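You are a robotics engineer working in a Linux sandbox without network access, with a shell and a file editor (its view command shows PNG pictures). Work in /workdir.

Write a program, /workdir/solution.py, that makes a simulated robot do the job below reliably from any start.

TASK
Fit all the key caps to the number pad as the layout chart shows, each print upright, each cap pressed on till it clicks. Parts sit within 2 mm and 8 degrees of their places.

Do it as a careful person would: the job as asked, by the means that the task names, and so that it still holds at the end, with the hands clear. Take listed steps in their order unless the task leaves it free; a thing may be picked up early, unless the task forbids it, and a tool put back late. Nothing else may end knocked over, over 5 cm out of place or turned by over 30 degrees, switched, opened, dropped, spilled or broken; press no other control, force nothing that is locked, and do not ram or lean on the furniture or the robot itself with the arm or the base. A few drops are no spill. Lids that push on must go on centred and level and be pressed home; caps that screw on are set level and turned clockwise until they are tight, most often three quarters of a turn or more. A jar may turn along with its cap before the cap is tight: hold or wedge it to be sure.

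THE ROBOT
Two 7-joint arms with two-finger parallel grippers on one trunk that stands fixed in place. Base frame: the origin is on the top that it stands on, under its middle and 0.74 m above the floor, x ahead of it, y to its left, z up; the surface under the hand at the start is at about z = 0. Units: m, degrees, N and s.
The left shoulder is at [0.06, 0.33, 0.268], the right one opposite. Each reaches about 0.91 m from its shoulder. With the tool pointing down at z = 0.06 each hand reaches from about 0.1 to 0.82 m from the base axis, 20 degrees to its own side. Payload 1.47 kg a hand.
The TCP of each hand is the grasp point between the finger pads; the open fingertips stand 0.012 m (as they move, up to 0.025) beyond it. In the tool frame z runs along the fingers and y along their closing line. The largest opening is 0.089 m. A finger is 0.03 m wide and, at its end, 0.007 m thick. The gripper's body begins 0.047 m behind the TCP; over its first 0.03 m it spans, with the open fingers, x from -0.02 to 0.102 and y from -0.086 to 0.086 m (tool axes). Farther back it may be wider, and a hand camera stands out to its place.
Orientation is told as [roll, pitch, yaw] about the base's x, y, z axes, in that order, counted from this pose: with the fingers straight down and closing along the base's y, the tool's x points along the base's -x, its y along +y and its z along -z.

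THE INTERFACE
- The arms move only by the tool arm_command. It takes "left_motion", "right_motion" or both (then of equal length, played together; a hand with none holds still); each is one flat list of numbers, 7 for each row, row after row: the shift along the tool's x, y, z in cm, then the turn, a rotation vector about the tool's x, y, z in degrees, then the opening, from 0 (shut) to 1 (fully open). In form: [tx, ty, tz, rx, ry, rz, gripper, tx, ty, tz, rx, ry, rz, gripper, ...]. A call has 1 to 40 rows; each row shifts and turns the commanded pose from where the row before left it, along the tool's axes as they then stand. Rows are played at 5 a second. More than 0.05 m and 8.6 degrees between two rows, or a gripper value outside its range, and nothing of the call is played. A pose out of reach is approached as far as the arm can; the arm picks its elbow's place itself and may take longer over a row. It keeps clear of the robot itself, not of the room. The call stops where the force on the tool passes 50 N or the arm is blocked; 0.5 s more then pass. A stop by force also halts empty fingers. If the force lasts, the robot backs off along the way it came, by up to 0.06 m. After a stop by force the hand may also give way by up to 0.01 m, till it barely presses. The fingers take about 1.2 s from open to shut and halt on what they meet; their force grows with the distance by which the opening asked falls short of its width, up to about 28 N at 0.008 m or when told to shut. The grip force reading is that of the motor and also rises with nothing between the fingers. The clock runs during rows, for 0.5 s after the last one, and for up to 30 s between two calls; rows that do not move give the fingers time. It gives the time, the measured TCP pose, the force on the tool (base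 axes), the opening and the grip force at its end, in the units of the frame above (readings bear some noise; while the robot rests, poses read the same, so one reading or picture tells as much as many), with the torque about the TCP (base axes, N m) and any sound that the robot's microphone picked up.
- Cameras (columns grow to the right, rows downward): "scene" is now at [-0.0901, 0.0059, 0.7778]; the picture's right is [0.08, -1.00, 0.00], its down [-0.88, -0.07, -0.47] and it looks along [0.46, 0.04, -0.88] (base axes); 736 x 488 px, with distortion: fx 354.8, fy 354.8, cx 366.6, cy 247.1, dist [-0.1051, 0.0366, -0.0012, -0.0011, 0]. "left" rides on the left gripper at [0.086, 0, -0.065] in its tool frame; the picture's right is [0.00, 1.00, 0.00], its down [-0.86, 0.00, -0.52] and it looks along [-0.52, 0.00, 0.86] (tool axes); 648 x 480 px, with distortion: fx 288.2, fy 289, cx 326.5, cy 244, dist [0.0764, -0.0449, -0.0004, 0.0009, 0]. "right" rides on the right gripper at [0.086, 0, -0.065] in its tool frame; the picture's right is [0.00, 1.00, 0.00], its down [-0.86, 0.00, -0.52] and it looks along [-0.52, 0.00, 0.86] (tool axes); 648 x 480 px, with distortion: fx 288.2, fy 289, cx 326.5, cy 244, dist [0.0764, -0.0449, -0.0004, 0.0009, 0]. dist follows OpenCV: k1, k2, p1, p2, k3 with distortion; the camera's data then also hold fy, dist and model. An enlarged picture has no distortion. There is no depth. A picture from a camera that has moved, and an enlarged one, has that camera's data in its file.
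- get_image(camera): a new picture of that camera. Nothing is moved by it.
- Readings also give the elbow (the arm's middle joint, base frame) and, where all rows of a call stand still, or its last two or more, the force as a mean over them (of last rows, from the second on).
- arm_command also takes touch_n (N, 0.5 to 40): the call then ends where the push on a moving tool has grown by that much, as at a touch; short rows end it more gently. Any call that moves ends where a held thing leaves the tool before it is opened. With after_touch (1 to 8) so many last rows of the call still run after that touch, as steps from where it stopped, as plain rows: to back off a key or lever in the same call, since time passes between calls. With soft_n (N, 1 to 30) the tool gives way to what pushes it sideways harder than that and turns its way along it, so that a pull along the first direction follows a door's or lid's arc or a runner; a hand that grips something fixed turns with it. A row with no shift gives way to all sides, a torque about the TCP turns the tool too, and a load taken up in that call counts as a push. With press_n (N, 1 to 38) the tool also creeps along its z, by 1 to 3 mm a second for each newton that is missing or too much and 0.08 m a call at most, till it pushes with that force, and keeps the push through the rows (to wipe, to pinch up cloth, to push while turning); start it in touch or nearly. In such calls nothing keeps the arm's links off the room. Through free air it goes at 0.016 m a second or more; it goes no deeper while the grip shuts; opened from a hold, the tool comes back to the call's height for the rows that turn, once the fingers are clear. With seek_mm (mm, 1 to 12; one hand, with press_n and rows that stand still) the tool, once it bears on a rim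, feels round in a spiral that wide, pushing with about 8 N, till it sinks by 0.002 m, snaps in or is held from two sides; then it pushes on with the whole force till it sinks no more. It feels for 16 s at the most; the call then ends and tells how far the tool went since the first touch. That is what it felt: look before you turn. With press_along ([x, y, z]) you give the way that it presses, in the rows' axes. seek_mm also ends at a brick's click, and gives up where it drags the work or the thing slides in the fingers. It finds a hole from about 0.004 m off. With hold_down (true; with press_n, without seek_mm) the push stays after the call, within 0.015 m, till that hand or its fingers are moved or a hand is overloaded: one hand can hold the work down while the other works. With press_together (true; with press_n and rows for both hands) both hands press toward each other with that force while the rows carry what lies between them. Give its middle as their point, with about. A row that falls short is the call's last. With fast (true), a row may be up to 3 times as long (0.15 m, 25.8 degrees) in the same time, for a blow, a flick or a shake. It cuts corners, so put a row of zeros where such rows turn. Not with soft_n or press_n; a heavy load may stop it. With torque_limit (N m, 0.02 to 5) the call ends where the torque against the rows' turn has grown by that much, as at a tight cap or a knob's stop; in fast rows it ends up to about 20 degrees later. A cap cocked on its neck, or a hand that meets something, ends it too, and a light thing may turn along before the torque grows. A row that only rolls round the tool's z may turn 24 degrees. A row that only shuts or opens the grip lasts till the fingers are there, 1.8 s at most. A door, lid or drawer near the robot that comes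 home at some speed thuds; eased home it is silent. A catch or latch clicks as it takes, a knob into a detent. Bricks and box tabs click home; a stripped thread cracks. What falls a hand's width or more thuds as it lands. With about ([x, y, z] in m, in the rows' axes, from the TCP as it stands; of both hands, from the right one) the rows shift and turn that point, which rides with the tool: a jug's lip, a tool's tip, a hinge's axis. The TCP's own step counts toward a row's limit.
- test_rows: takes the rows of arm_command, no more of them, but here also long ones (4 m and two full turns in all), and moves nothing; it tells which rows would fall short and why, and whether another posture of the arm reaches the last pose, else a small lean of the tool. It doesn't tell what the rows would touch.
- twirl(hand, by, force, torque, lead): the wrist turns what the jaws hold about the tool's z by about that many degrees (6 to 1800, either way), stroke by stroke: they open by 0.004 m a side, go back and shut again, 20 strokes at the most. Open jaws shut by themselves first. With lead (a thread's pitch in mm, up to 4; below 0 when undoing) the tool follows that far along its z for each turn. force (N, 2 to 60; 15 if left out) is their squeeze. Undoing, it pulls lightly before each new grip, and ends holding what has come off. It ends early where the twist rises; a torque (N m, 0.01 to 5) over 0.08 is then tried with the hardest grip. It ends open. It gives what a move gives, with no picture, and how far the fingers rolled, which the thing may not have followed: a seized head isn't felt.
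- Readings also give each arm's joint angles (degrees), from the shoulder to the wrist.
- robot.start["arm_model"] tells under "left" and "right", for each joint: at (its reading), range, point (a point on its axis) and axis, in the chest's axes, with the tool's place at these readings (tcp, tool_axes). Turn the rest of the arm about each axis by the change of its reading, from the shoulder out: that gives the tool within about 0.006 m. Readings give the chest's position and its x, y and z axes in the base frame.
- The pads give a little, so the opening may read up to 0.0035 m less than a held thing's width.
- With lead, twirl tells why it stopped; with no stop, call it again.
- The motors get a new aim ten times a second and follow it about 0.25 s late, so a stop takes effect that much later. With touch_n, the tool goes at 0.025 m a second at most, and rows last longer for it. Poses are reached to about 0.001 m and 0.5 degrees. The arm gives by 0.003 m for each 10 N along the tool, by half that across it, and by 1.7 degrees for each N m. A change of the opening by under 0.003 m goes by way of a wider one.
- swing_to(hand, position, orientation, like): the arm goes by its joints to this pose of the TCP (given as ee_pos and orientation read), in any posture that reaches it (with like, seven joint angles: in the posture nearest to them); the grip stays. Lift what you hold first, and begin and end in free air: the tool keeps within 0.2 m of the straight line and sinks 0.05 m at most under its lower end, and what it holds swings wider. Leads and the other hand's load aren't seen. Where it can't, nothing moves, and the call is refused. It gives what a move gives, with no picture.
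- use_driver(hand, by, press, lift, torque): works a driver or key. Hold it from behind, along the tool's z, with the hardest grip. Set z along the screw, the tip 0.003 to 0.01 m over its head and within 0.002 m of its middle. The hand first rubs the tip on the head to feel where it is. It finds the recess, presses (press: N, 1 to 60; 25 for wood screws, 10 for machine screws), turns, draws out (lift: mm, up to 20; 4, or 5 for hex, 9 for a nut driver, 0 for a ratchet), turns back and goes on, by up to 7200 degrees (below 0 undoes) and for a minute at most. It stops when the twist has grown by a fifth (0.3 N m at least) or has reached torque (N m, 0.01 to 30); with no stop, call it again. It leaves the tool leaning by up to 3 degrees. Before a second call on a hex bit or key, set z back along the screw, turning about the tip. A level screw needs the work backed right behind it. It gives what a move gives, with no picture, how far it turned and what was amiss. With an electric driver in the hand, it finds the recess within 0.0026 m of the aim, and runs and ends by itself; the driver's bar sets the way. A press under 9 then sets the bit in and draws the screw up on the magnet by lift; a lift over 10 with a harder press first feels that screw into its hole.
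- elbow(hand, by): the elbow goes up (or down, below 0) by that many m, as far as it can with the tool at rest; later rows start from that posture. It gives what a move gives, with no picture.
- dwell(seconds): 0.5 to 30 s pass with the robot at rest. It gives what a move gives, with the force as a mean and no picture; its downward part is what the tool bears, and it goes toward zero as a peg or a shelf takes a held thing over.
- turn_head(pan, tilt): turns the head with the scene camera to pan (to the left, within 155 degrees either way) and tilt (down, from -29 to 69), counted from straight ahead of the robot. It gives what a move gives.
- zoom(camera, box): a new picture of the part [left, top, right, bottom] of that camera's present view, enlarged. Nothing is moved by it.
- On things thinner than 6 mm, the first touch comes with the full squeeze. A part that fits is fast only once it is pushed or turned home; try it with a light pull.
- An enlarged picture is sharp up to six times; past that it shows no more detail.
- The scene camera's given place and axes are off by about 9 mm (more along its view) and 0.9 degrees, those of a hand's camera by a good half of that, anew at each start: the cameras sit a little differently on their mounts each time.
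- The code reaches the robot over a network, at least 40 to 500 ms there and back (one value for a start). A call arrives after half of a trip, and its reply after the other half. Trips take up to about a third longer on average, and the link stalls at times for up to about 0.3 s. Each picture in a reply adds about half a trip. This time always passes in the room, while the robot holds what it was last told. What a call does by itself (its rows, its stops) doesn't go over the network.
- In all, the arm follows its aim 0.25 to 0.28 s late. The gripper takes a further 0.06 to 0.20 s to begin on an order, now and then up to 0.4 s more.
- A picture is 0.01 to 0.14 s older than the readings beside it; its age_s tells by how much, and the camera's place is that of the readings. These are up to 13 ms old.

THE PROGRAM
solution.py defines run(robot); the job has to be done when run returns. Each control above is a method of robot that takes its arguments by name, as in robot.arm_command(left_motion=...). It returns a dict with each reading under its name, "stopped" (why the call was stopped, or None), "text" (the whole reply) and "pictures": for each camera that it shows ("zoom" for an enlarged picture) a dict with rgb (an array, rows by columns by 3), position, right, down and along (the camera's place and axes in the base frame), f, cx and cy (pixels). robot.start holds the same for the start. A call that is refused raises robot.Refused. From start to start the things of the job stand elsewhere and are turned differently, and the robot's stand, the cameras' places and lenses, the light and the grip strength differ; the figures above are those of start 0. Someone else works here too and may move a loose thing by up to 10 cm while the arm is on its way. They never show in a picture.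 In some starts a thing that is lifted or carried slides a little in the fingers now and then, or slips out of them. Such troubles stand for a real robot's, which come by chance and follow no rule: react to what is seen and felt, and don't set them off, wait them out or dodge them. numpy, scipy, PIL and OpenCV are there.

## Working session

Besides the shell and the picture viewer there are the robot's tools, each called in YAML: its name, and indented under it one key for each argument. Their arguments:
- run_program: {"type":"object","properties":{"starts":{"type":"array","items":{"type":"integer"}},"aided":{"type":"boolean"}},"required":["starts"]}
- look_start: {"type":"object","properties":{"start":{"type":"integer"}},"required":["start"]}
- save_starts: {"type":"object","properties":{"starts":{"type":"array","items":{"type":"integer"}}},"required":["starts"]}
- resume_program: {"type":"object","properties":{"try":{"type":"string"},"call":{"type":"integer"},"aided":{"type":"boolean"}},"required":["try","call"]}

Start 0 reads:
time: 0.0
left_ee_pos: [0.3811, 0.2618, 0.3305]
left_orientation: [0.0, -0.1, 0.0]
left_ft_force: [-0.5, 0.3, 1.1]
left_wrist_torque: [0.0, 0.01, -0.02]
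left_gripper_width: 0.0889
left_finger_force: 0.0
left_joint angles: [81.3, -49.6, -44.2, 125.1, -32.4, 94.2, -133.5]
left_elbow: [0.0658, 0.5324, 0.4865]
right_ee_pos: [0.3872, -0.0599, 0.3249]
right_orientation: [0.0, 0.0, 0.0]
right_ft_force: [0.0, -0.6, -0.6]
right_wrist_torque: [0.02, 0.01, -0.01]
right_gripper_width: 0.0889
right_finger_force: 0.1
right_joint angles: [38.0, -10.7, 1.4, 112.5, 0.3, 78.2, -140.7]
right_elbow: [0.0556, -0.3332, 0.5651]
chest position: [-0.0001, 0.0, 0.2678]
chest axes: [[1.0, 0.0, 0.0], [0.0, 1.0, 0.0], [0.0, 0.0, 1.0]]
head pan, tilt: [4.8, 62.2]
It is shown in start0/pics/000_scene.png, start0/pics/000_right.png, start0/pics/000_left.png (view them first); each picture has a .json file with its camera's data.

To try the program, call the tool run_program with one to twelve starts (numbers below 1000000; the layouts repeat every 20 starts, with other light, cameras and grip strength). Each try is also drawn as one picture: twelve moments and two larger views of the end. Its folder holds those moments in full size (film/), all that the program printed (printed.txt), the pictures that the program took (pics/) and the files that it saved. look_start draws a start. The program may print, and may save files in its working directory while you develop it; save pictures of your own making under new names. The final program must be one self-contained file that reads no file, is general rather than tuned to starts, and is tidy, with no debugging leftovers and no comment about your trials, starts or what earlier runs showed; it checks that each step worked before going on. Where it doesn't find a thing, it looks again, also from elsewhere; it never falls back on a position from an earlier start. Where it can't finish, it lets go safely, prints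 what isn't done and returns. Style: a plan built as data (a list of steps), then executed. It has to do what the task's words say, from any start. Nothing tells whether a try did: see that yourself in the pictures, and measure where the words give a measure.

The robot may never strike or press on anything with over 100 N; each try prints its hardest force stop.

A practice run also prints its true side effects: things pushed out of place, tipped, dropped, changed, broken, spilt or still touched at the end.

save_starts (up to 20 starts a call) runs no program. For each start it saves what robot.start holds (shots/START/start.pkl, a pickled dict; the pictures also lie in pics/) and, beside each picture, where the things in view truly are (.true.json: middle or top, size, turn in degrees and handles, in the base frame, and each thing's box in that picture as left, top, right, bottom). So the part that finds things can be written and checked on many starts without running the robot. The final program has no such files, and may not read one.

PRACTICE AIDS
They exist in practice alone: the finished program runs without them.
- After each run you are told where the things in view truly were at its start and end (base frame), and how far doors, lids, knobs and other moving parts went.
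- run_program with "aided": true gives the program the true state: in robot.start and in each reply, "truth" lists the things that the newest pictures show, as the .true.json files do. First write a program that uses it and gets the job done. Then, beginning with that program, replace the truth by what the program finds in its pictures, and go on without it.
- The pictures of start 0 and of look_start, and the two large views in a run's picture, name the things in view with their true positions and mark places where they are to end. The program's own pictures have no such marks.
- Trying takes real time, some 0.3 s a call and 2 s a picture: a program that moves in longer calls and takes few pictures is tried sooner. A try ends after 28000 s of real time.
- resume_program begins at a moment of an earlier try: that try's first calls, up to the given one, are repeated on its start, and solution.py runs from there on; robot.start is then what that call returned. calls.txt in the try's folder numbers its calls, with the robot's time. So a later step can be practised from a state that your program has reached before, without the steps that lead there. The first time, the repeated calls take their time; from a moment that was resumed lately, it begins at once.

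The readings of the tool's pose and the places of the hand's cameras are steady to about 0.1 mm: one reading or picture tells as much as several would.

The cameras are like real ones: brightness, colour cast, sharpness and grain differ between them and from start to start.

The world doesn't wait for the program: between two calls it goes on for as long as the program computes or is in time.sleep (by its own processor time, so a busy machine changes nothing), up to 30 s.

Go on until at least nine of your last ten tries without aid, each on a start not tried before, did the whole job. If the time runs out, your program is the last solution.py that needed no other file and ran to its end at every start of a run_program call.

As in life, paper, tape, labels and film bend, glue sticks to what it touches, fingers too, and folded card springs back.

```bash
cd /workdir; ls -laR . | head -50; cat start0/pics/*.json
```

```text
.:
total 16
drwxr-xr-x  4 agent agent 4096 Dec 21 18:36 .
drwxr-xr-x 22 root  root  4096 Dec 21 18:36 ..
drwxr-xr-x  2 agent agent 4096 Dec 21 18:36 pics
drwxr-xr-x  3 agent agent 4096 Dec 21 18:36 start0

./pics:
total 8
drwxr-xr-x 2 agent agent 4096 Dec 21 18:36 .
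drwxr-xr-x 4 agent agent 4096 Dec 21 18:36 ..

./start0:
total 12
drwxr-xr-x 3 agent agent 4096 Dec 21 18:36 .
drwxr-xr-x 4 agent agent 4096 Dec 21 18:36 ..
drwxr-xr-x 2 agent agent 4096 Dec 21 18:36 pics

./start0/pics:
total 1244
drwxr-xr-x 2 agent agent   4096 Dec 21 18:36 .
drwxr-xr-x 3 agent agent   4096 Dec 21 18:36 ..
-rw-r--r-- 1 agent agent    275 Jan  1  1970 000_left.json
-rw-r--r-- 1 agent agent 383179 Jan  1  1970 000_left.png
-rw-r--r-- 1 agent agent    276 Jan  1  1970 000_right.json
-rw-r--r-- 1 agent agent 387098 Jan  1  1970 000_right.png
-rw-r--r-- 1 agent agent    279 Jan  1  1970 000_scene.json
-rw-r--r-- 1 agent agent 477906 Jan  1  1970 000_scene.png
{"position": [0.2952, 0.2615, 0.3943], "right": [-0.0003, 1.0, -0.0014], "down": [0.8549, 0.001, 0.5188], "along": [0.5188, -0.0011, -0.8549], "f": 288.2, "cx": 326.5, "cy": 244.0, "fy": 289.0, "dist": [0.0764, -0.0449, -0.0004, 0.0009, 0], "model": "radial", "age_s": 0.034}{"position": [0.3003, -0.0606, 0.3896], "right": [0.0009, 1.0, -0.0025], "down": [0.8561, 0.0005, 0.5168], "along": [0.5168, -0.0027, -0.8561], "f": 288.2, "cx": 326.5, "cy": 244.0, "fy": 289.0, "dist": [0.0764, -0.0449, -0.0004, 0.0009, 0], "model": "radial", "age_s": 0.045}{"position": [-0.0901, 0.0059, 0.7778], "right": [0.0834, -0.9965, 0.0], "down": [-0.8815, -0.0737, -0.4665], "along": [0.4649, 0.0389, -0.8845], "f": 354.8, "cx": 366.6, "cy": 247.1, "fy": 354.8, "dist": [-0.1051, 0.0366, -0.0012, -0.0011, 0], "model": "radial", "age_s": 0.043}
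```

View /workdir/start0/pics/000_scene.png

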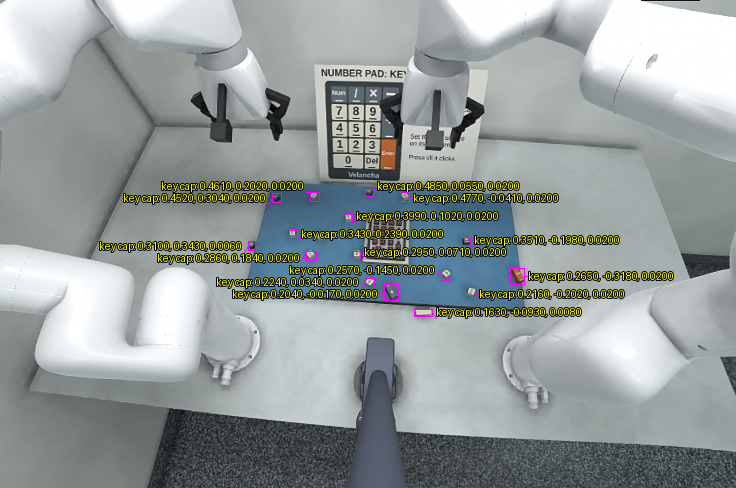

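View /workdir/start0/pics/000_right.png

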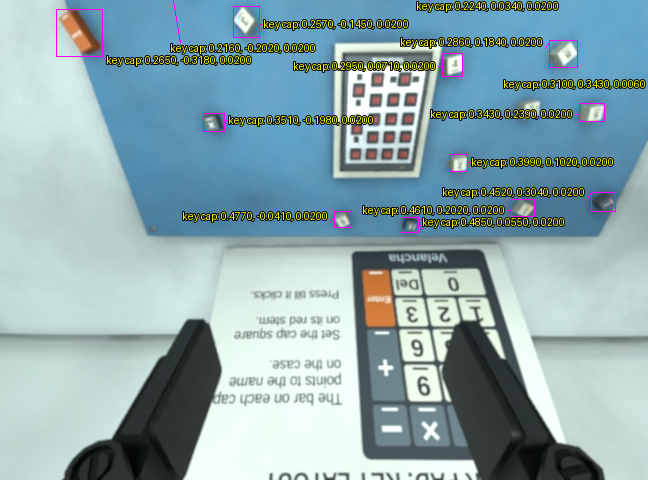

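View /workdir/start0/pics/000_left.png

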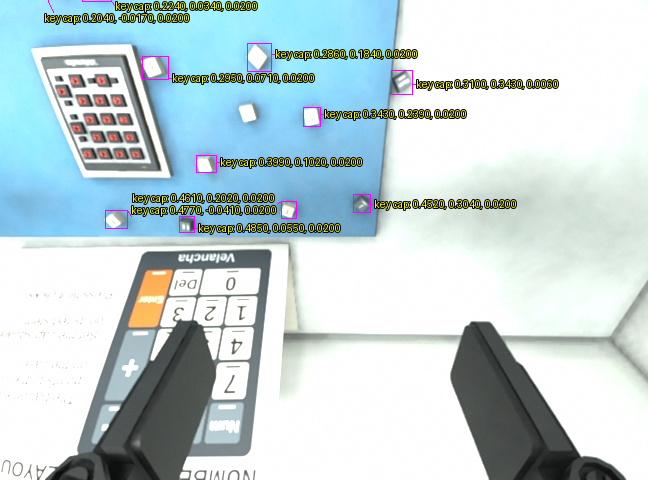

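save_starts:
  starts: [0,1,2,3,4,5,6,7,8,9,10,11,12,13,14,15,16,17,18,19]

```text
shots/0: start.pkl, pics/000_scene.true.json, pics/000_right.true.json, pics/000_left.true.json
shots/1: start.pkl, pics/000_scene.true.json, pics/000_right.true.json, pics/000_left.true.json
shots/2: start.pkl, pics/000_scene.true.json, pics/000_right.true.json, pics/000_left.true.json
shots/3: start.pkl, pics/000_scene.true.json, pics/000_right.true.json, pics/000_left.true.json
shots/4: start.pkl, pics/000_scene.true.json, pics/000_right.true.json, pics/000_left.true.json
shots/5: start.pkl, pics/000_scene.true.json, pics/000_right.true.json, pics/000_left.true.json
shots/6: start.pkl, pics/000_scene.true.json, pics/000_right.true.json, pics/000_left.true.json
shots/7: start.pkl, pics/000_scene.true.json, pics/000_right.true.json, pics/000_left.true.json
shots/8: start.pkl, pics/000_scene.true.json, pics/000_right.true.json, pics/000_left.true.json
shots/9: start.pkl, pics/000_scene.true.json, pics/000_right.true.json, pics/000_left.true.json
shots/10: start.pkl, pics/000_scene.true.json, pics/000_right.true.json, pics/000_left.true.json
shots/11: start.pkl, pics/000_scene.true.json, pics/000_right.true.json, pics/000_left.true.json
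shots/12: start.pkl, pics/000_scene.true.json, pics/000_right.true.json, pics/000_left.true.json
shots/13: start.pkl, pics/000_scene.true.json, pics/000_right.true.json, pics/000_left.true.json
shots/14: start.pkl, pics/000_scene.true.json, pics/000_right.true.json, pics/000_left.true.json
shots/15: start.pkl, pics/000_scene.true.json, pics/000_right.true.json, pics/000_left.true.json
shots/16: start.pkl, pics/000_scene.true.json, pics/000_right.true.json, pics/000_left.true.json
shots/17: start.pkl, pics/000_scene.true.json, pics/000_right.true.json, pics/000_left.true.json
shots/18: start.pkl, pics/000_scene.true.json, pics/000_right.true.json, pics/000_left.true.json
shots/19: start.pkl, pics/000_scene.true.json, pics/000_right.true.json, pics/000_left.true.json
```

```bash
cd /workdir; nproc; free -g; python3 -c "import sys,numpy,scipy,cv2,PIL;print(sys.version,numpy.__version__,scipy.__version__,cv2.__version__,PIL.__version__)"; pip list 2>/dev/null; fc-list | head -30
```

```text
2
               total        used        free      shared  buff/cache   available
Mem:               3           0           3           0           0           3
Swap:              0           0           0
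3.13.15 (main, Aug  5 2026, 12:25:43) [GCC 15.3.0] 2.3.5 1.16.1 4.12.0 12.3.0bash: fc-list: command not found
```

```bash
cd /workdir; ls -la shots/0 shots/0/pics; cat shots/0/pics/000_scene.true.json; echo; python3 -c "
import pickle
d=pickle.load(open('shots/0/start.pkl','rb'))
for k,v in d.items():
    if k=='pictures':
        for c,p in v.items(): print(c,{a:(b.shape if a=='rgb' else b) for a,b in p.items()})
    else: print(k,':',v)
"; find / -name "*.ttf" -o -name "*.otf" 2>/dev/null | head
```

```text
shots/0:
total 2892
drwxr-xr-x  3 agent agent    4096 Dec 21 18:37 .
drwxr-xr-x 22 agent agent    4096 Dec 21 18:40 ..
drwxr-xr-x  2 agent agent    4096 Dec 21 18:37 pics
-rw-r--r--  1 agent agent 2948813 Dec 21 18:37 start.pkl

shots/0/pics:
total 1220
drwxr-xr-x 2 agent agent   4096 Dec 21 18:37 .
drwxr-xr-x 3 agent agent   4096 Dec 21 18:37 ..
-rw-r--r-- 1 agent agent    275 Jan  1  1970 000_left.json
-rw-r--r-- 1 agent agent 381430 Jan  1  1970 000_left.png
-rw-r--r-- 1 agent agent   2565 Jan  1  1970 000_left.true.json
-rw-r--r-- 1 agent agent    276 Jan  1  1970 000_right.json
-rw-r--r-- 1 agent agent 372563 Jan  1  1970 000_right.png
-rw-r--r-- 1 agent agent   2650 Jan  1  1970 000_right.true.json
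-rw-r--r-- 1 agent agent    279 Jan  1  1970 000_scene.json
-rw-r--r-- 1 agent agent 457502 Jan  1  1970 000_scene.png
-rw-r--r-- 1 agent agent   2722 Jan  1  1970 000_scene.true.json
{"time_s": 0.0, "things": [{"name": "key cap", "centre": [0.31, 0.343, 0.006], "size": [0.018, 0.018, 0.012], "yaw": -60.0, "tilt": 0, "foot_top_z": [0.0, 0.013], "box": [248, 241, 255, 250]}, {"name": "key cap", "centre": [0.452, 0.304, 0.02], "size": [0.018, 0.018, 0.012], "yaw": -134.0, "tilt": 0, "foot_top_z": [0.014, 0.027], "box": [272, 193, 281, 202]}, {"name": "key cap", "centre": [0.351, -0.198, 0.02], "size": [0.018, 0.018, 0.012], "yaw": -80.0, "tilt": 0, "foot_top_z": [0.014, 0.027], "box": [461, 237, 470, 245]}, {"name": "key cap", "centre": [0.485, 0.055, 0.02], "size": [0.018, 0.018, 0.012], "yaw": 170.0, "tilt": 0, "foot_top_z": [0.014, 0.027], "box": [365, 189, 373, 196]}, {"name": "key cap", "centre": [0.216, -0.202, 0.02], "size": [0.018, 0.018, 0.012], "yaw": 74.0, "tilt": 0, "foot_top_z": [0.014, 0.027], "box": [465, 287, 475, 297]}, {"name": "key cap", "centre": [0.286, 0.184, 0.02], "size": [0.018, 0.018, 0.012], "yaw": -43.0, "tilt": 0, "foot_top_z": [0.014, 0.027], "box": [306, 251, 316, 260]}, {"name": "key cap", "centre": [0.224, 0.034, 0.02], "size": [0.018, 0.018, 0.012], "yaw": 55.0, "tilt": 0, "foot_top_z": [0.014, 0.027], "box": [365, 278, 374, 287]}, {"name": "key cap", "centre": [0.204, -0.017, 0.02], "size": [0.018, 0.037, 0.012], "yaw": 121.0, "tilt": 0, "foot_top_z": [0.014, 0.027], "box": [384, 284, 398, 300]}, {"name": "key cap", "centre": [0.295, 0.071, 0.02], "size": [0.018, 0.018, 0.012], "yaw": 104.0, "tilt": 0, "foot_top_z": [0.014, 0.027], "box": [353, 251, 360, 259]}, {"name": "key cap", "centre": [0.343, 0.239, 0.02], "size": [0.018, 0.018, 0.012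], "yaw": -81.0, "tilt": 0, "foot_top_z": [0.014, 0.027], "box": [289, 230, 297, 237]}, {"name": "key cap", "centre": [0.477, -0.041, 0.02], "size": [0.018, 0.018, 0.012], "yaw": -62.0, "tilt": 0, "foot_top_z": [0.014, 0.027], "box": [401, 192, 409, 201]}, {"name": "key cap", "centre": [0.461, 0.202, 0.02], "size": [0.018, 0.018, 0.012], "yaw": -111.0, "tilt": 0, "foot_top_z": [0.014, 0.027], "box": [310, 192, 319, 201]}, {"name": "key cap", "centre": [0.399, 0.102, 0.02], "size": [0.018, 0.018, 0.012], "yaw": -80.0, "tilt": 0, "foot_top_z": [0.014, 0.027], "box": [345, 214, 352, 223]}, {"name": "key cap", "centre": [0.257, -0.145, 0.02], "size": [0.018, 0.018, 0.012], "yaw": -46.0, "tilt": 0, "foot_top_z": [0.014, 0.027], "box": [441, 269, 451, 280]}, {"name": "key cap", "centre": [0.265, -0.318, 0.02], "size": [0.018, 0.037, 0.012], "yaw": -67.0, "tilt": 0, "foot_top_z": [0.014, 0.027], "box": [510, 268, 524, 284]}, {"name": "key cap", "centre": [0.163, -0.093, 0.008], "size": [0.037, 0.018, 0.012], "yaw": 96.0, "tilt": 97, "foot_top_z": [-0.002, 0.018], "box": [414, 309, 432, 316]}]}
stopped : None
text : time: 0.0
left_ee_pos: [0.3811, 0.2618, 0.3305]
left_orientation: [0.0, -0.1, 0.0]
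left_ft_force: [-0.5, 0.3, 1.1]
left_wrist_torque: [0.0, 0.01, -0.02]
left_gripper_width: 0.0889
left_finger_force: 0.0
left_joint angles: [81.3, -49.6, -44.2, 125.1, -32.4, 94.2, -133.5]
left_elbow: [0.0658, 0.5324, 0.4865]
right_ee_pos: [0.3872, -0.0599, 0.3249]
right_orientation: [0.0, 0.0, 0.0]
right_ft_force: [0.0, -0.6, -0.6]
right_wrist_torque: [0.02, 0.01, -0.01]
right_gripper_width: 0.0889
right_finger_force: 0.1
right_joint angles: [38.0, -10.7, 1.4, 112.5, 0.3, 78.2, -140.7]
right_elbow: [0.0556, -0.3332, 0.5651]
chest position: [-0.0001, 0.0, 0.2678]
chest axes: [[1.0, 0.0, 0.0], [0.0, 1.0, 0.0], [0.0, 0.0, 1.0]]
head pan, tilt: [4.8, 62.2]
time : 0.0
left_ee_pos : [0.3811, 0.2618, 0.3305]
left_orientation : [0.0, -0.1, 0.0]
left_ft_force : [-0.5, 0.3, 1.1]
left_wrist_torque : [0.0, 0.01, -0.02]
left_gripper_width : 0.0889
left_finger_force : 0.0
left_joint angles : [81.3, -49.6, -44.2, 125.1, -32.4, 94.2, -133.5]
left_elbow : [0.0658, 0.5324, 0.4865]
right_ee_pos : [0.3872, -0.0599, 0.3249]
right_orientation : [0.0, 0.0, 0.0]
right_ft_force : [0.0, -0.6, -0.6]
right_wrist_torque : [0.02, 0.01, -0.01]
right_gripper_width : 0.0889
right_finger_force : 0.1
right_joint angles : [38.0, -10.7, 1.4, 112.5, 0.3, 78.2, -140.7]
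right_elbow : [0.0556, -0.3332, 0.5651]
chest position : [-0.0001, 0.0, 0.2678]
chest axes : [[1.0, 0.0, 0.0], [0.0, 1.0, 0.0], [0.0, 0.0, 1.0]]
head pan, tilt : [4.8, 62.2]
scene {'position': array([-0.0901,  0.0059,  0.7778]), 'right': array([ 0.0834, -0.9965,  0.    ]), 'down': array([-0.8815, -0.0737, -0.4665]), 'along': array([ 0.4649,  0.0389, -0.8845]), 'f': 354.8, 'cx': 366.6, 'cy': 247.1, 'fy': 354.8, 'dist': array([-0.1051,  0.0366, -0.0012, -0.0011,  0.    ]), 'model': 'radial', 'age_s': 0.043, 'rgb': (488, 736, 3)}
right {'position': array([ 0.3003, -0.0606,  0.3896]), 'right': array([ 9.0e-04,  1.0e+00, -2.5e-03]), 'down': array([8.561e-01, 5.000e-04, 5.168e-01]), 'along': array([ 0.5168, -0.0027, -0.8561]), 'f': 288.2, 'cx': 326.5, 'cy': 244.0, 'fy': 289.0, 'dist': array([ 0.0764, -0.0449, -0.0004,  0.0009,  0.    ]), 'model': 'radial', 'age_s': 0.045, 'rgb': (480, 648, 3)}
left {'position': array([0.2952, 0.2615, 0.3943]), 'right': array([-3.0e-04,  1.0e+00, -1.4e-03]), 'down': array([0.8549, 0.001 , 0.5188]), 'along': array([ 0.5188, -0.0011, -0.8549]), 'f': 288.2, 'cx': 326.5, 'cy': 244.0, 'fy': 289.0, 'dist': array([ 0.0764, -0.0449, -0.0004,  0.0009,  0.    ]), 'model': 'radial', 'age_s': 0.034, 'rgb': (480, 648, 3)}
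arm_model : {'left': {'at': [81.34, -49.65, -44.24, 125.12, -32.35, 94.18, -133.53], 'range': [[-175.0, 175.0], [-116.0, 118.0], [-175.0, 175.0], [-3.0, 181.0], [-175.0, 175.0], [-95.0, 178.0], [-175.0, 175.0]], 'point': [[0.06, 0.33, 0.0], [0.06, 0.33, 0.0], [0.0264, 0.5507, 0.1897], [0.0663, 0.5322, 0.2184], [0.3282, 0.3167, 0.3092], [0.3282, 0.3167, 0.3092], [0.3809, 0.2617, 0.2123]], 'axis': [[0.0, 0.0, -1.0], [0.9886, 0.1506, 0.0], [0.1148, -0.7534, -0.6475], [0.6403, 0.5544, -0.5317], [-0.6873, 0.7226, -0.0741], [0.7245, 0.6893, 0.0024], [-0.0025, -0.0008, 1.0]], 'slides': [False, False, False, False, False, False, False], 'tcp': [0.3812, 0.2618, 0.0625], 'tool_axes': [[-1.0, -0.0009, -0.0025], [-0.0009, 1.0, 0.0008], [0.0025, 0.0008, -1.0]]}, 'right': {'at': [37.96, -10.74, 1.43, 112.51, 0.26, 78.21, -140.66], 'range': [[-175.0, 175.0], [-116.0, 118.0], [-175.0, 175.0], [-3.0, 181.0], [-175.0, 175.0], [-95.0, 178.0], [-175.0, 175.0]], 'point': [[0.06, -0.33, 0.0], [0.06, -0.33, 0.0], [0.0169, -0.3636, 0.2879], [0.0568, -0.3308, 0.2977], [0.3282, -0.1081, 0.3037], [0.3282, -0.1081, 0.3037], [0.387, -0.06, 0.2067]], 'axis': [[0.0, 0.0, 1.0], [-0.6151, 0.7884, 0.0], [-0.147, -0.1147, 0.9825], [-0.6343, 0.7731, -0.0047], [0.7574, 0.6202, -0.204], [-0.6336, 0.7737, -0.0003], [0.0005, 0.0, -1.0]], 'slides': [False, False, False, False, False, False, False], 'tcp': [0.3871, -0.06, 0.0569], 'tool_axes': [[-1.0, 0.0005, -0.0005], [0.0005, 1.0, 0.0], [0.0005, 0.0, -1.0]]}}
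```

```bash
cd /workdir; mkdir -p dev v; cat > dev/sheet.py <<'E'
import cv2, numpy as np, sys
for g in range(0,20,6):
    ims=[]
    for s in range(g,min(g+6,20)):
        im=cv2.imread(f'shots/{s}/pics/000_scene.png')
        cv2.putText(im,str(s),(10,40),0,1.2,(0,0,255),2)
        ims.append(im)
    while len(ims)<6: ims.append(ims[0]*0)
    cv2.imwrite(f'v/sheet{g//6}.png',np.vstack([np.hstack(ims[i:i+2]) for i in (0,2,4)]))
E
python3 dev/sheet.py; python3 -c "
import json
from collections import Counter
for s in range(20):
    T={}
    for c in ('scene','left','right'):
        for t in json.load(open(f'shots/{s}/pics/000_{c}.true.json'))['things']:
            T[(t['name'],tuple(t.get('centre',t.get('top'))))]=t
    T=list(T.values())
    print(s,dict(Counter(t['name'] for t in T)),'tilted',[(t['centre'],t['size'],t['tilt']) for t in T if t['tilt']>3], 'z',dict(Counter(t['centre'][2] for t in T)))
    import numpy as np
    c=np.array([t['centre'] for t in T]); print('   range',c.min(0),c.max(0), dict(Counter(tuple(t['size']) for t in T)))
"
```

```text
0 {'key cap': 16} tilted [([0.163, -0.093, 0.008], [0.037, 0.018, 0.012], 97)] z {0.006: 1, 0.02: 14, 0.008: 1}
   range [ 0.163 -0.318  0.006] [0.485 0.343 0.02 ] {(0.018, 0.018, 0.012): 13, (0.018, 0.037, 0.012): 2, (0.037, 0.018, 0.012): 1}
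1 {'key cap': 16} tilted [] z {0.02: 14, 0.006: 2}
   range [ 0.185 -0.363  0.006] [0.47  0.348 0.02 ] {(0.018, 0.018, 0.012): 13, (0.018, 0.037, 0.012): 2, (0.037, 0.018, 0.012): 1}
2 {'key cap': 16} tilted [] z {0.02: 16}
   range [ 0.192 -0.266  0.02 ] [0.501 0.366 0.02 ] {(0.018, 0.018, 0.012): 13, (0.018, 0.037, 0.012): 2, (0.037, 0.018, 0.012): 1}
3 {'key cap': 16} tilted [] z {0.02: 16}
   range [ 0.182 -0.365  0.02 ] [0.472 0.273 0.02 ] {(0.018, 0.018, 0.012): 13, (0.018, 0.037, 0.012): 2, (0.037, 0.018, 0.012): 1}
4 {'key cap': 16} tilted [([0.148, 0.236, 0.006], [0.018, 0.037, 0.012], 180), ([0.384, -0.308, 0.006], [0.018, 0.037, 0.012], 180)] z {0.02: 13, 0.006: 3}
   range [ 0.148 -0.308  0.006] [0.493 0.394 0.02 ] {(0.018, 0.018, 0.012): 13, (0.018, 0.037, 0.012): 2, (0.037, 0.018, 0.012): 1}
5 {'key cap': 16} tilted [] z {0.02: 16}
   range [ 0.189 -0.328  0.02 ] [0.495 0.273 0.02 ] {(0.018, 0.018, 0.012): 13, (0.018, 0.037, 0.012): 2, (0.037, 0.018, 0.012): 1}
6 {'key cap': 16} tilted [([0.303, -0.315, 0.006], [0.018, 0.037, 0.012], 180)] z {0.02: 15, 0.006: 1}
   range [ 0.181 -0.315  0.006] [0.483 0.331 0.02 ] {(0.018, 0.018, 0.012): 13, (0.018, 0.037, 0.012): 2, (0.037, 0.018, 0.012): 1}
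7 {'key cap': 16} tilted [([0.151, 0.083, 0.006], [0.018, 0.018, 0.012], 180), ([0.395, -0.394, 0.014], [0.037, 0.018, 0.012], 27)] z {0.02: 13, 0.006: 2, 0.014: 1}
   range [ 0.151 -0.394  0.006] [0.492 0.248 0.02 ] {(0.018, 0.018, 0.012): 13, (0.018, 0.037, 0.012): 2, (0.037, 0.018, 0.012): 1}
8 {'key cap': 16} tilted [([0.159, 0.117, 0.008], [0.018, 0.018, 0.012], 97)] z {0.02: 15, 0.008: 1}
   range [ 0.159 -0.272  0.008] [0.502 0.372 0.02 ] {(0.018, 0.018, 0.012): 13, (0.018, 0.037, 0.012): 2, (0.037, 0.018, 0.012): 1}
9 {'key cap': 16} tilted [] z {0.02: 16}
   range [ 0.198 -0.339  0.02 ] [0.502 0.248 0.02 ] {(0.018, 0.018, 0.012): 13, (0.018, 0.037, 0.012): 2, (0.037, 0.018, 0.012): 1}
10 {'key cap': 16} tilted [([0.378, -0.398, 0.008], [0.018, 0.018, 0.012], 97), ([0.414, -0.405, 0.008], [0.018, 0.037, 0.012], 97)] z {0.02: 14, 0.008: 2}
   range [ 0.181 -0.405  0.008] [0.501 0.245 0.02 ] {(0.018, 0.018, 0.012): 13, (0.018, 0.037, 0.012): 2, (0.037, 0.018, 0.012): 1}
11 {'key cap': 16} tilted [] z {0.02: 15, 0.006: 1}
   range [ 0.181 -0.344  0.006] [0.474 0.292 0.02 ] {(0.018, 0.018, 0.012): 13, (0.018, 0.037, 0.012): 2, (0.037, 0.018, 0.012): 1}
12 {'key cap': 16} tilted [([0.112, 0.158, 0.008], [0.018, 0.018, 0.012], 97), ([0.203, -0.345, 0.014], [0.018, 0.037, 0.012], 27)] z {0.02: 14, 0.008: 1, 0.014: 1}
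   range [ 0.112 -0.345  0.008] [0.453 0.309 0.02 ] {(0.018, 0.018, 0.012): 13, (0.018, 0.037, 0.012): 2, (0.037, 0.018, 0.012): 1}
13 {'key cap': 16} tilted [([0.161, -0.218, 0.008], [0.018, 0.018, 0.012], 97)] z {0.02: 14, 0.008: 1, 0.006: 1}
   range [ 0.161 -0.374  0.006] [0.492 0.295 0.02 ] {(0.018, 0.018, 0.012): 13, (0.018, 0.037, 0.012): 2, (0.037, 0.018, 0.012): 1}
14 {'key cap': 16} tilted [([0.4, 0.351, 0.008], [0.018, 0.018, 0.012], 97), ([0.213, 0.364, 0.006], [0.018, 0.018, 0.012], 180), ([0.156, -0.191, 0.008], [0.018, 0.018, 0.012], 97), ([0.369, -0.347, 0.008], [0.018, 0.018, 0.012], 97)] z {0.02: 11, 0.008: 3, 0.006: 2}
   range [ 0.156 -0.347  0.006] [0.484 0.364 0.02 ] {(0.018, 0.018, 0.012): 13, (0.018, 0.037, 0.012): 2, (0.037, 0.018, 0.012): 1}
15 {'key cap': 16} tilted [] z {0.02: 15, 0.006: 1}
   range [ 0.17  -0.248  0.006] [0.502 0.311 0.02 ] {(0.018, 0.018, 0.012): 13, (0.018, 0.037, 0.012): 2, (0.037, 0.018, 0.012): 1}
16 {'key cap': 16} tilted [([0.279, 0.401, 0.008], [0.018, 0.018, 0.012], 97), ([0.116, -0.101, 0.008], [0.037, 0.018, 0.012], 97)] z {0.02: 13, 0.006: 1, 0.008: 2}
   range [ 0.116 -0.27   0.006] [0.429 0.401 0.02 ] {(0.018, 0.018, 0.012): 13, (0.018, 0.037, 0.012): 2, (0.037, 0.018, 0.012): 1}
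17 {'key cap': 16} tilted [([0.388, -0.394, 0.008], [0.018, 0.018, 0.012], 97)] z {0.02: 14, 0.006: 1, 0.008: 1}
   range [ 0.163 -0.394  0.006] [0.498 0.271 0.02 ] {(0.018, 0.018, 0.012): 13, (0.018, 0.037, 0.012): 2, (0.037, 0.018, 0.012): 1}
18 {'key cap': 16} tilted [([0.171, 0.096, 0.016], [0.018, 0.037, 0.012], 31)] z {0.02: 15, 0.016: 1}
   range [ 0.171 -0.273  0.016] [0.48 0.37 0.02] {(0.018, 0.018, 0.012): 13, (0.018, 0.037, 0.012): 2, (0.037, 0.018, 0.012): 1}
19 {'key cap': 16} tilted [([0.345, -0.399, 0.008], [0.018, 0.018, 0.012], 97), ([0.172, -0.19, 0.008], [0.018, 0.018, 0.012], 97)] z {0.02: 13, 0.006: 1, 0.008: 2}
   range [ 0.172 -0.399  0.006] [0.489 0.293 0.02 ] {(0.018, 0.018, 0.012): 13, (0.018, 0.037, 0.012): 2, (0.037, 0.018, 0.012): 1}
```

View /workdir/v/sheet0.png

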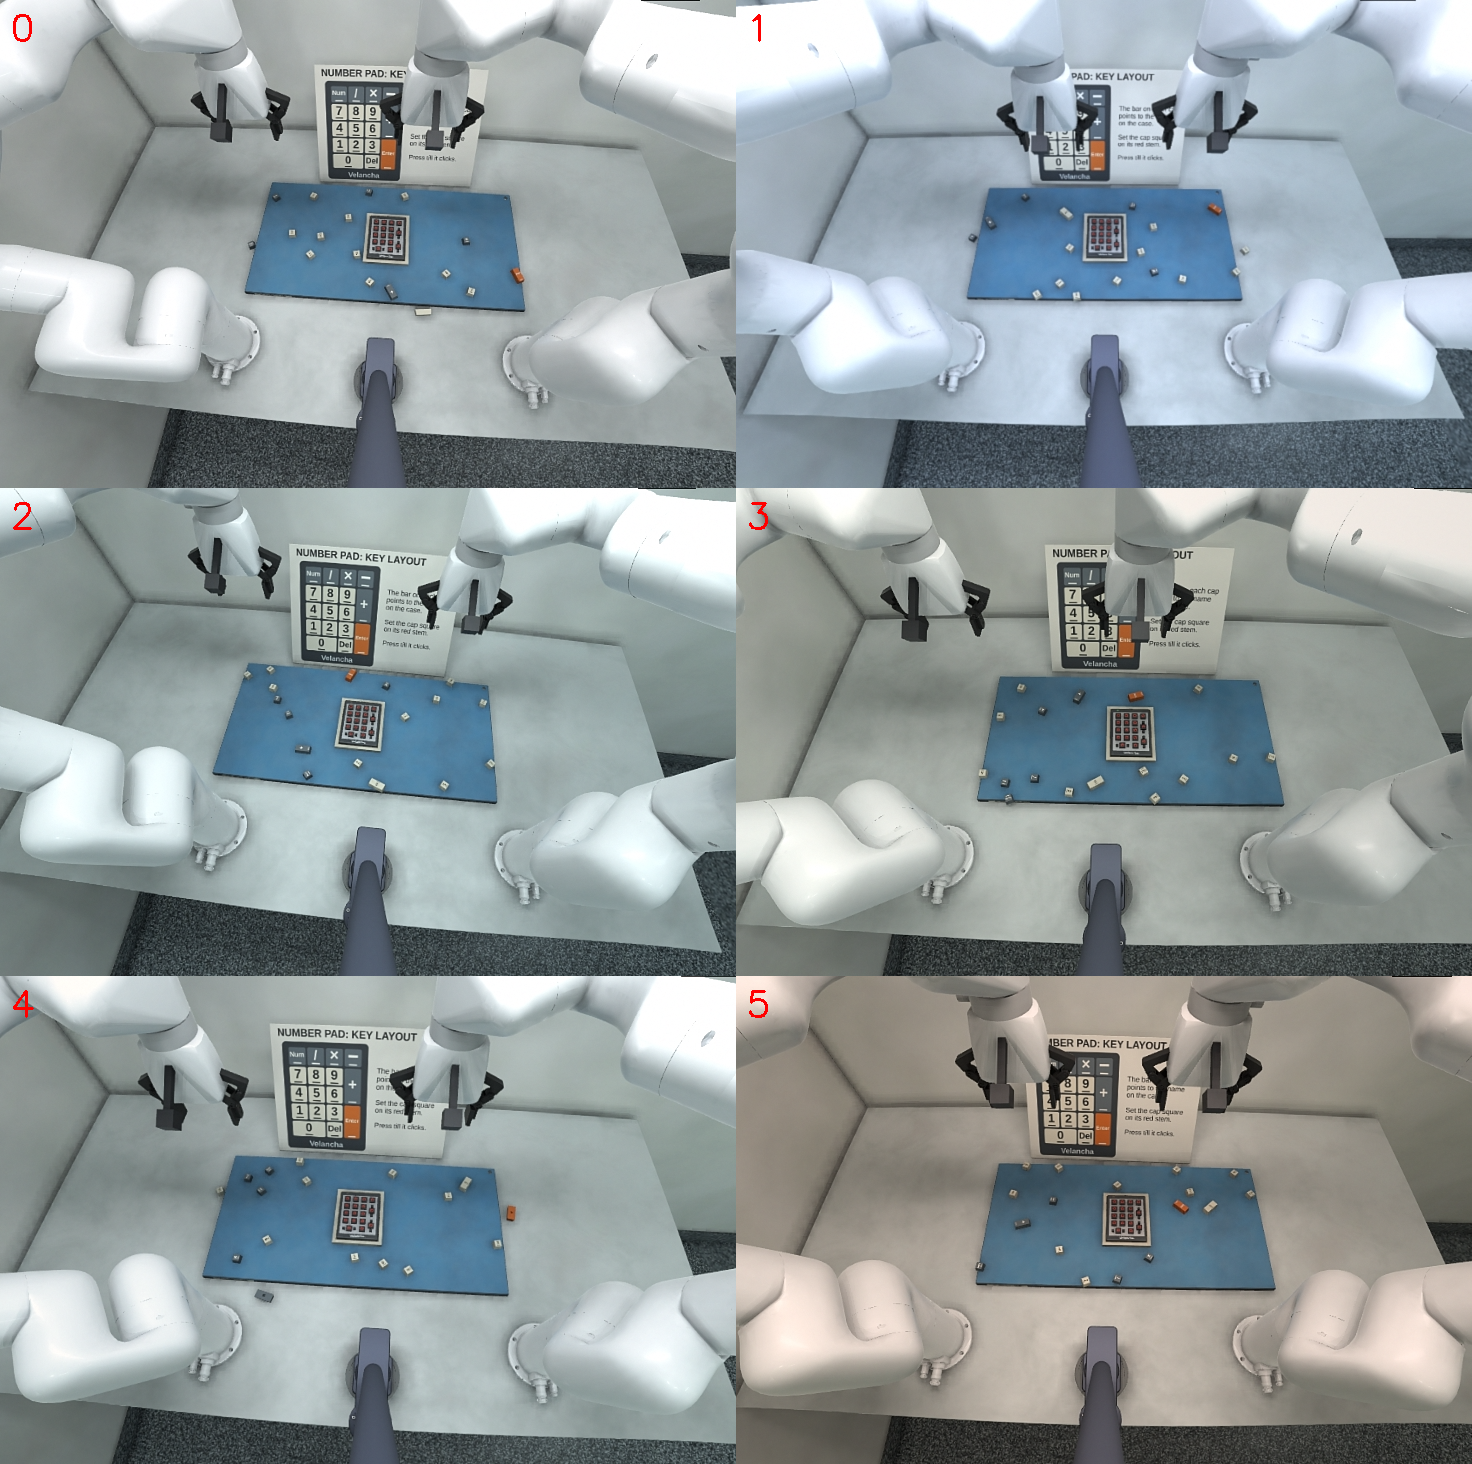

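View /workdir/v/sheet1.png

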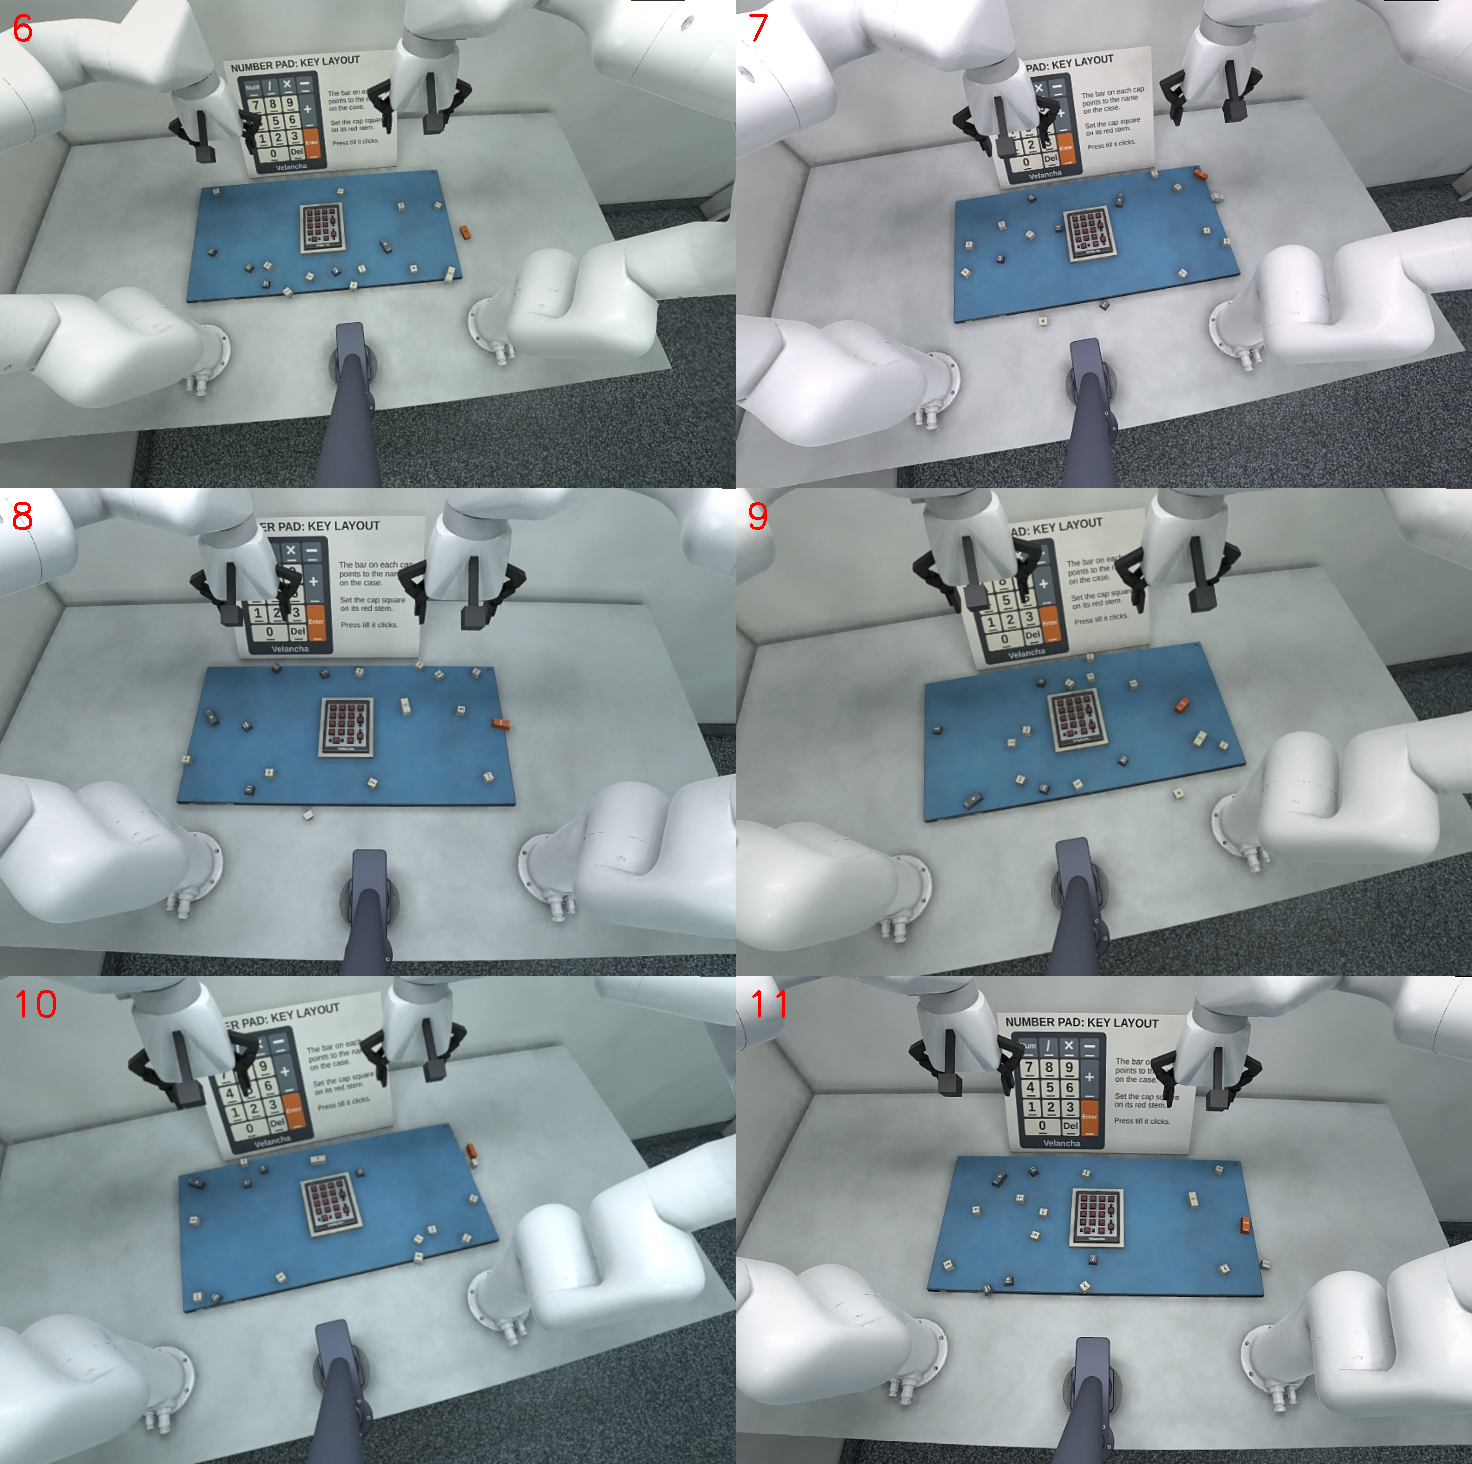

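View /workdir/v/sheet2.png

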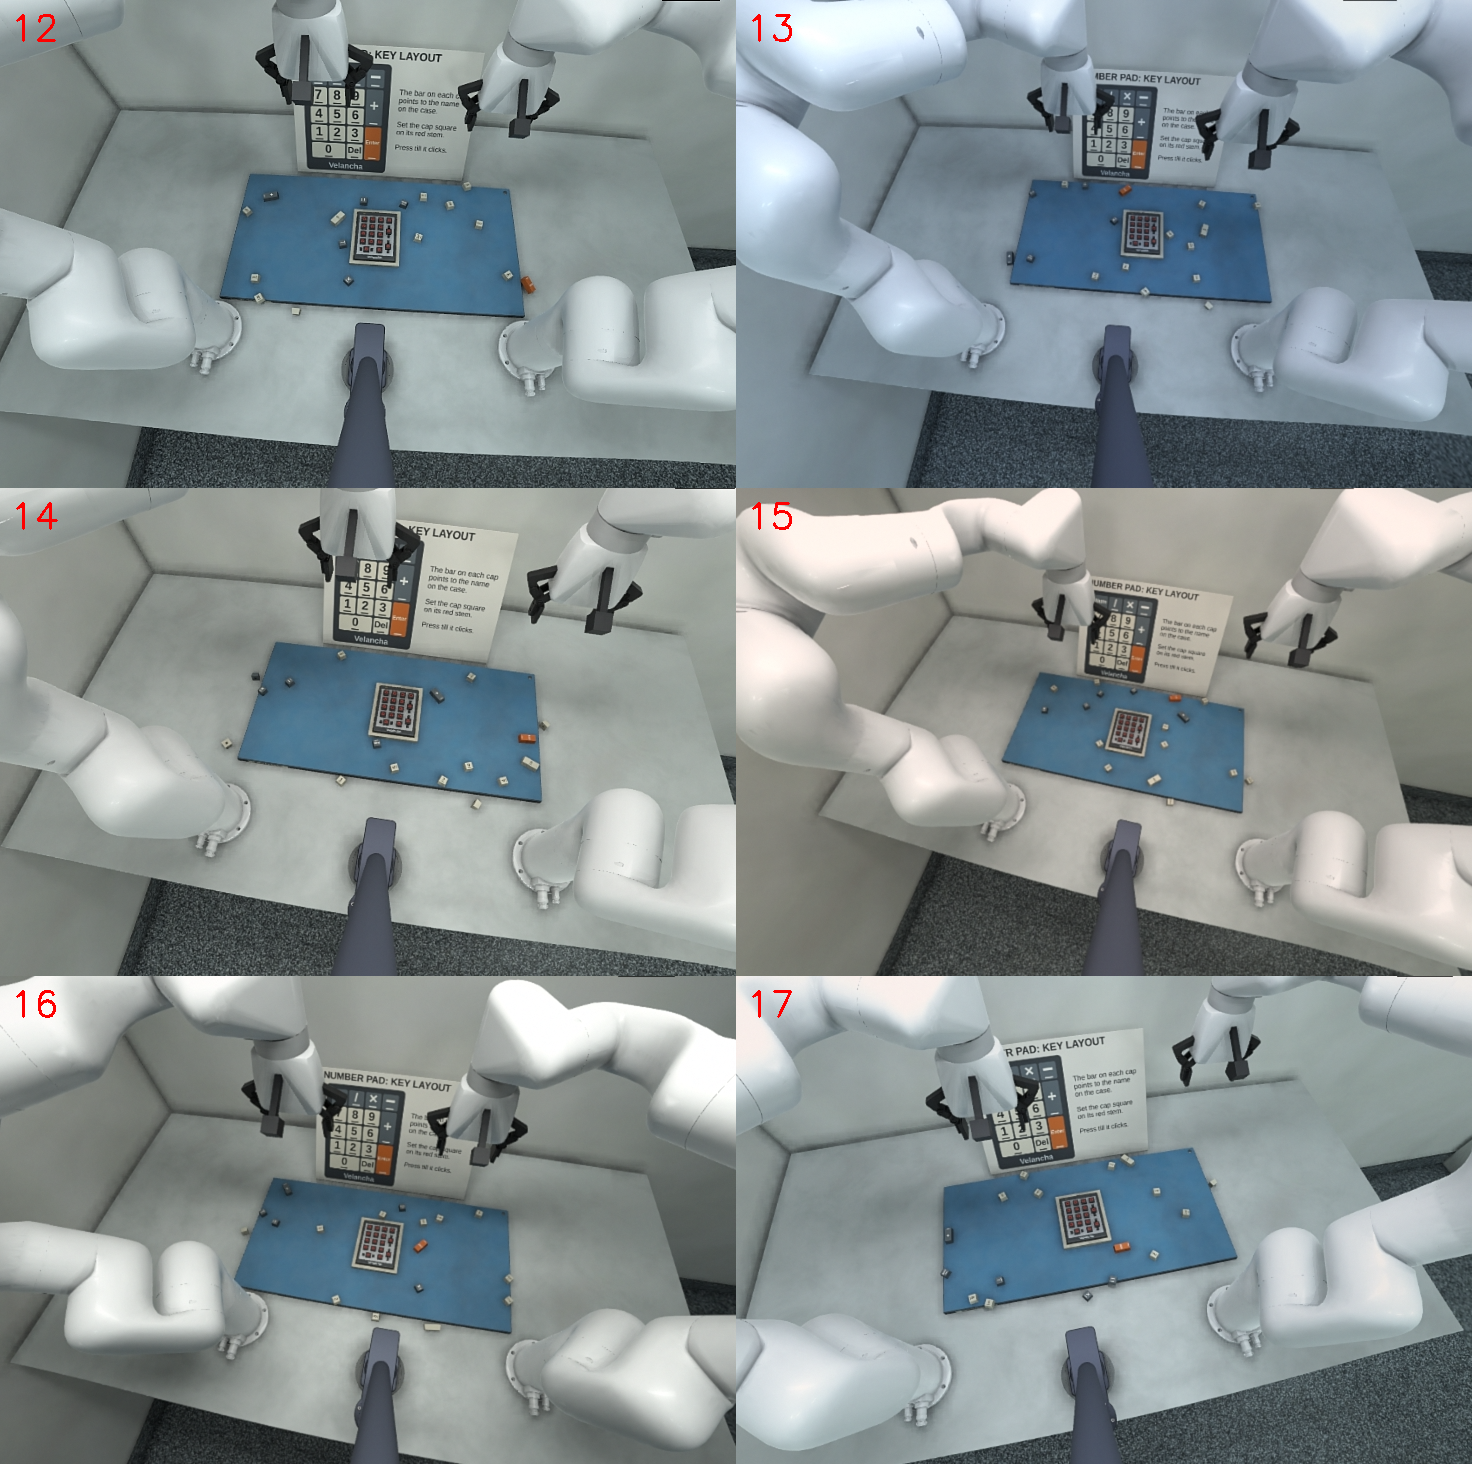

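look_start:
  start: 7

```text
time: 0.0
left_ee_pos: [0.3868, 0.062, 0.3053]
left_orientation: [0.0, 0.0, 0.0]
left_ft_force: [-0.5, 0.7, 0.2]
left_wrist_torque: [-0.02, 0.02, 0.0]
left_gripper_width: 0.0888
left_finger_force: 0.0
left_joint angles: [40.0, -11.0, -0.6, 115.9, -0.1, 75.1, -140.6]
left_elbow: [0.0582, 0.3313, 0.5663]
right_ee_pos: [0.375, -0.2707, 0.3289]
right_orientation: [0.0, 0.0, 0.0]
right_ft_force: [0.1, 0.2, -0.5]
right_wrist_torque: [-0.04, 0.02, 0.02]
right_gripper_width: 0.0888
right_finger_force: 0.1
right_joint angles: [72.3, -46.4, -40.6, 127.0, -28.1, 91.4, -139.0]
right_elbow: [0.0365, -0.5141, 0.4982]
chest position: [0.0, -0.0001, 0.268]
chest axes: [[1.0, -0.0002, 0.0], [0.0002, 1.0, 0.0], [0.0, 0.0, 1.0]]
head pan, tilt: [-10.7, 62.2]
pictures: runs/002_start7/pics/000_scene.png, runs/002_start7/pics/000_right.png, runs/002_start7/pics/000_left.png
```

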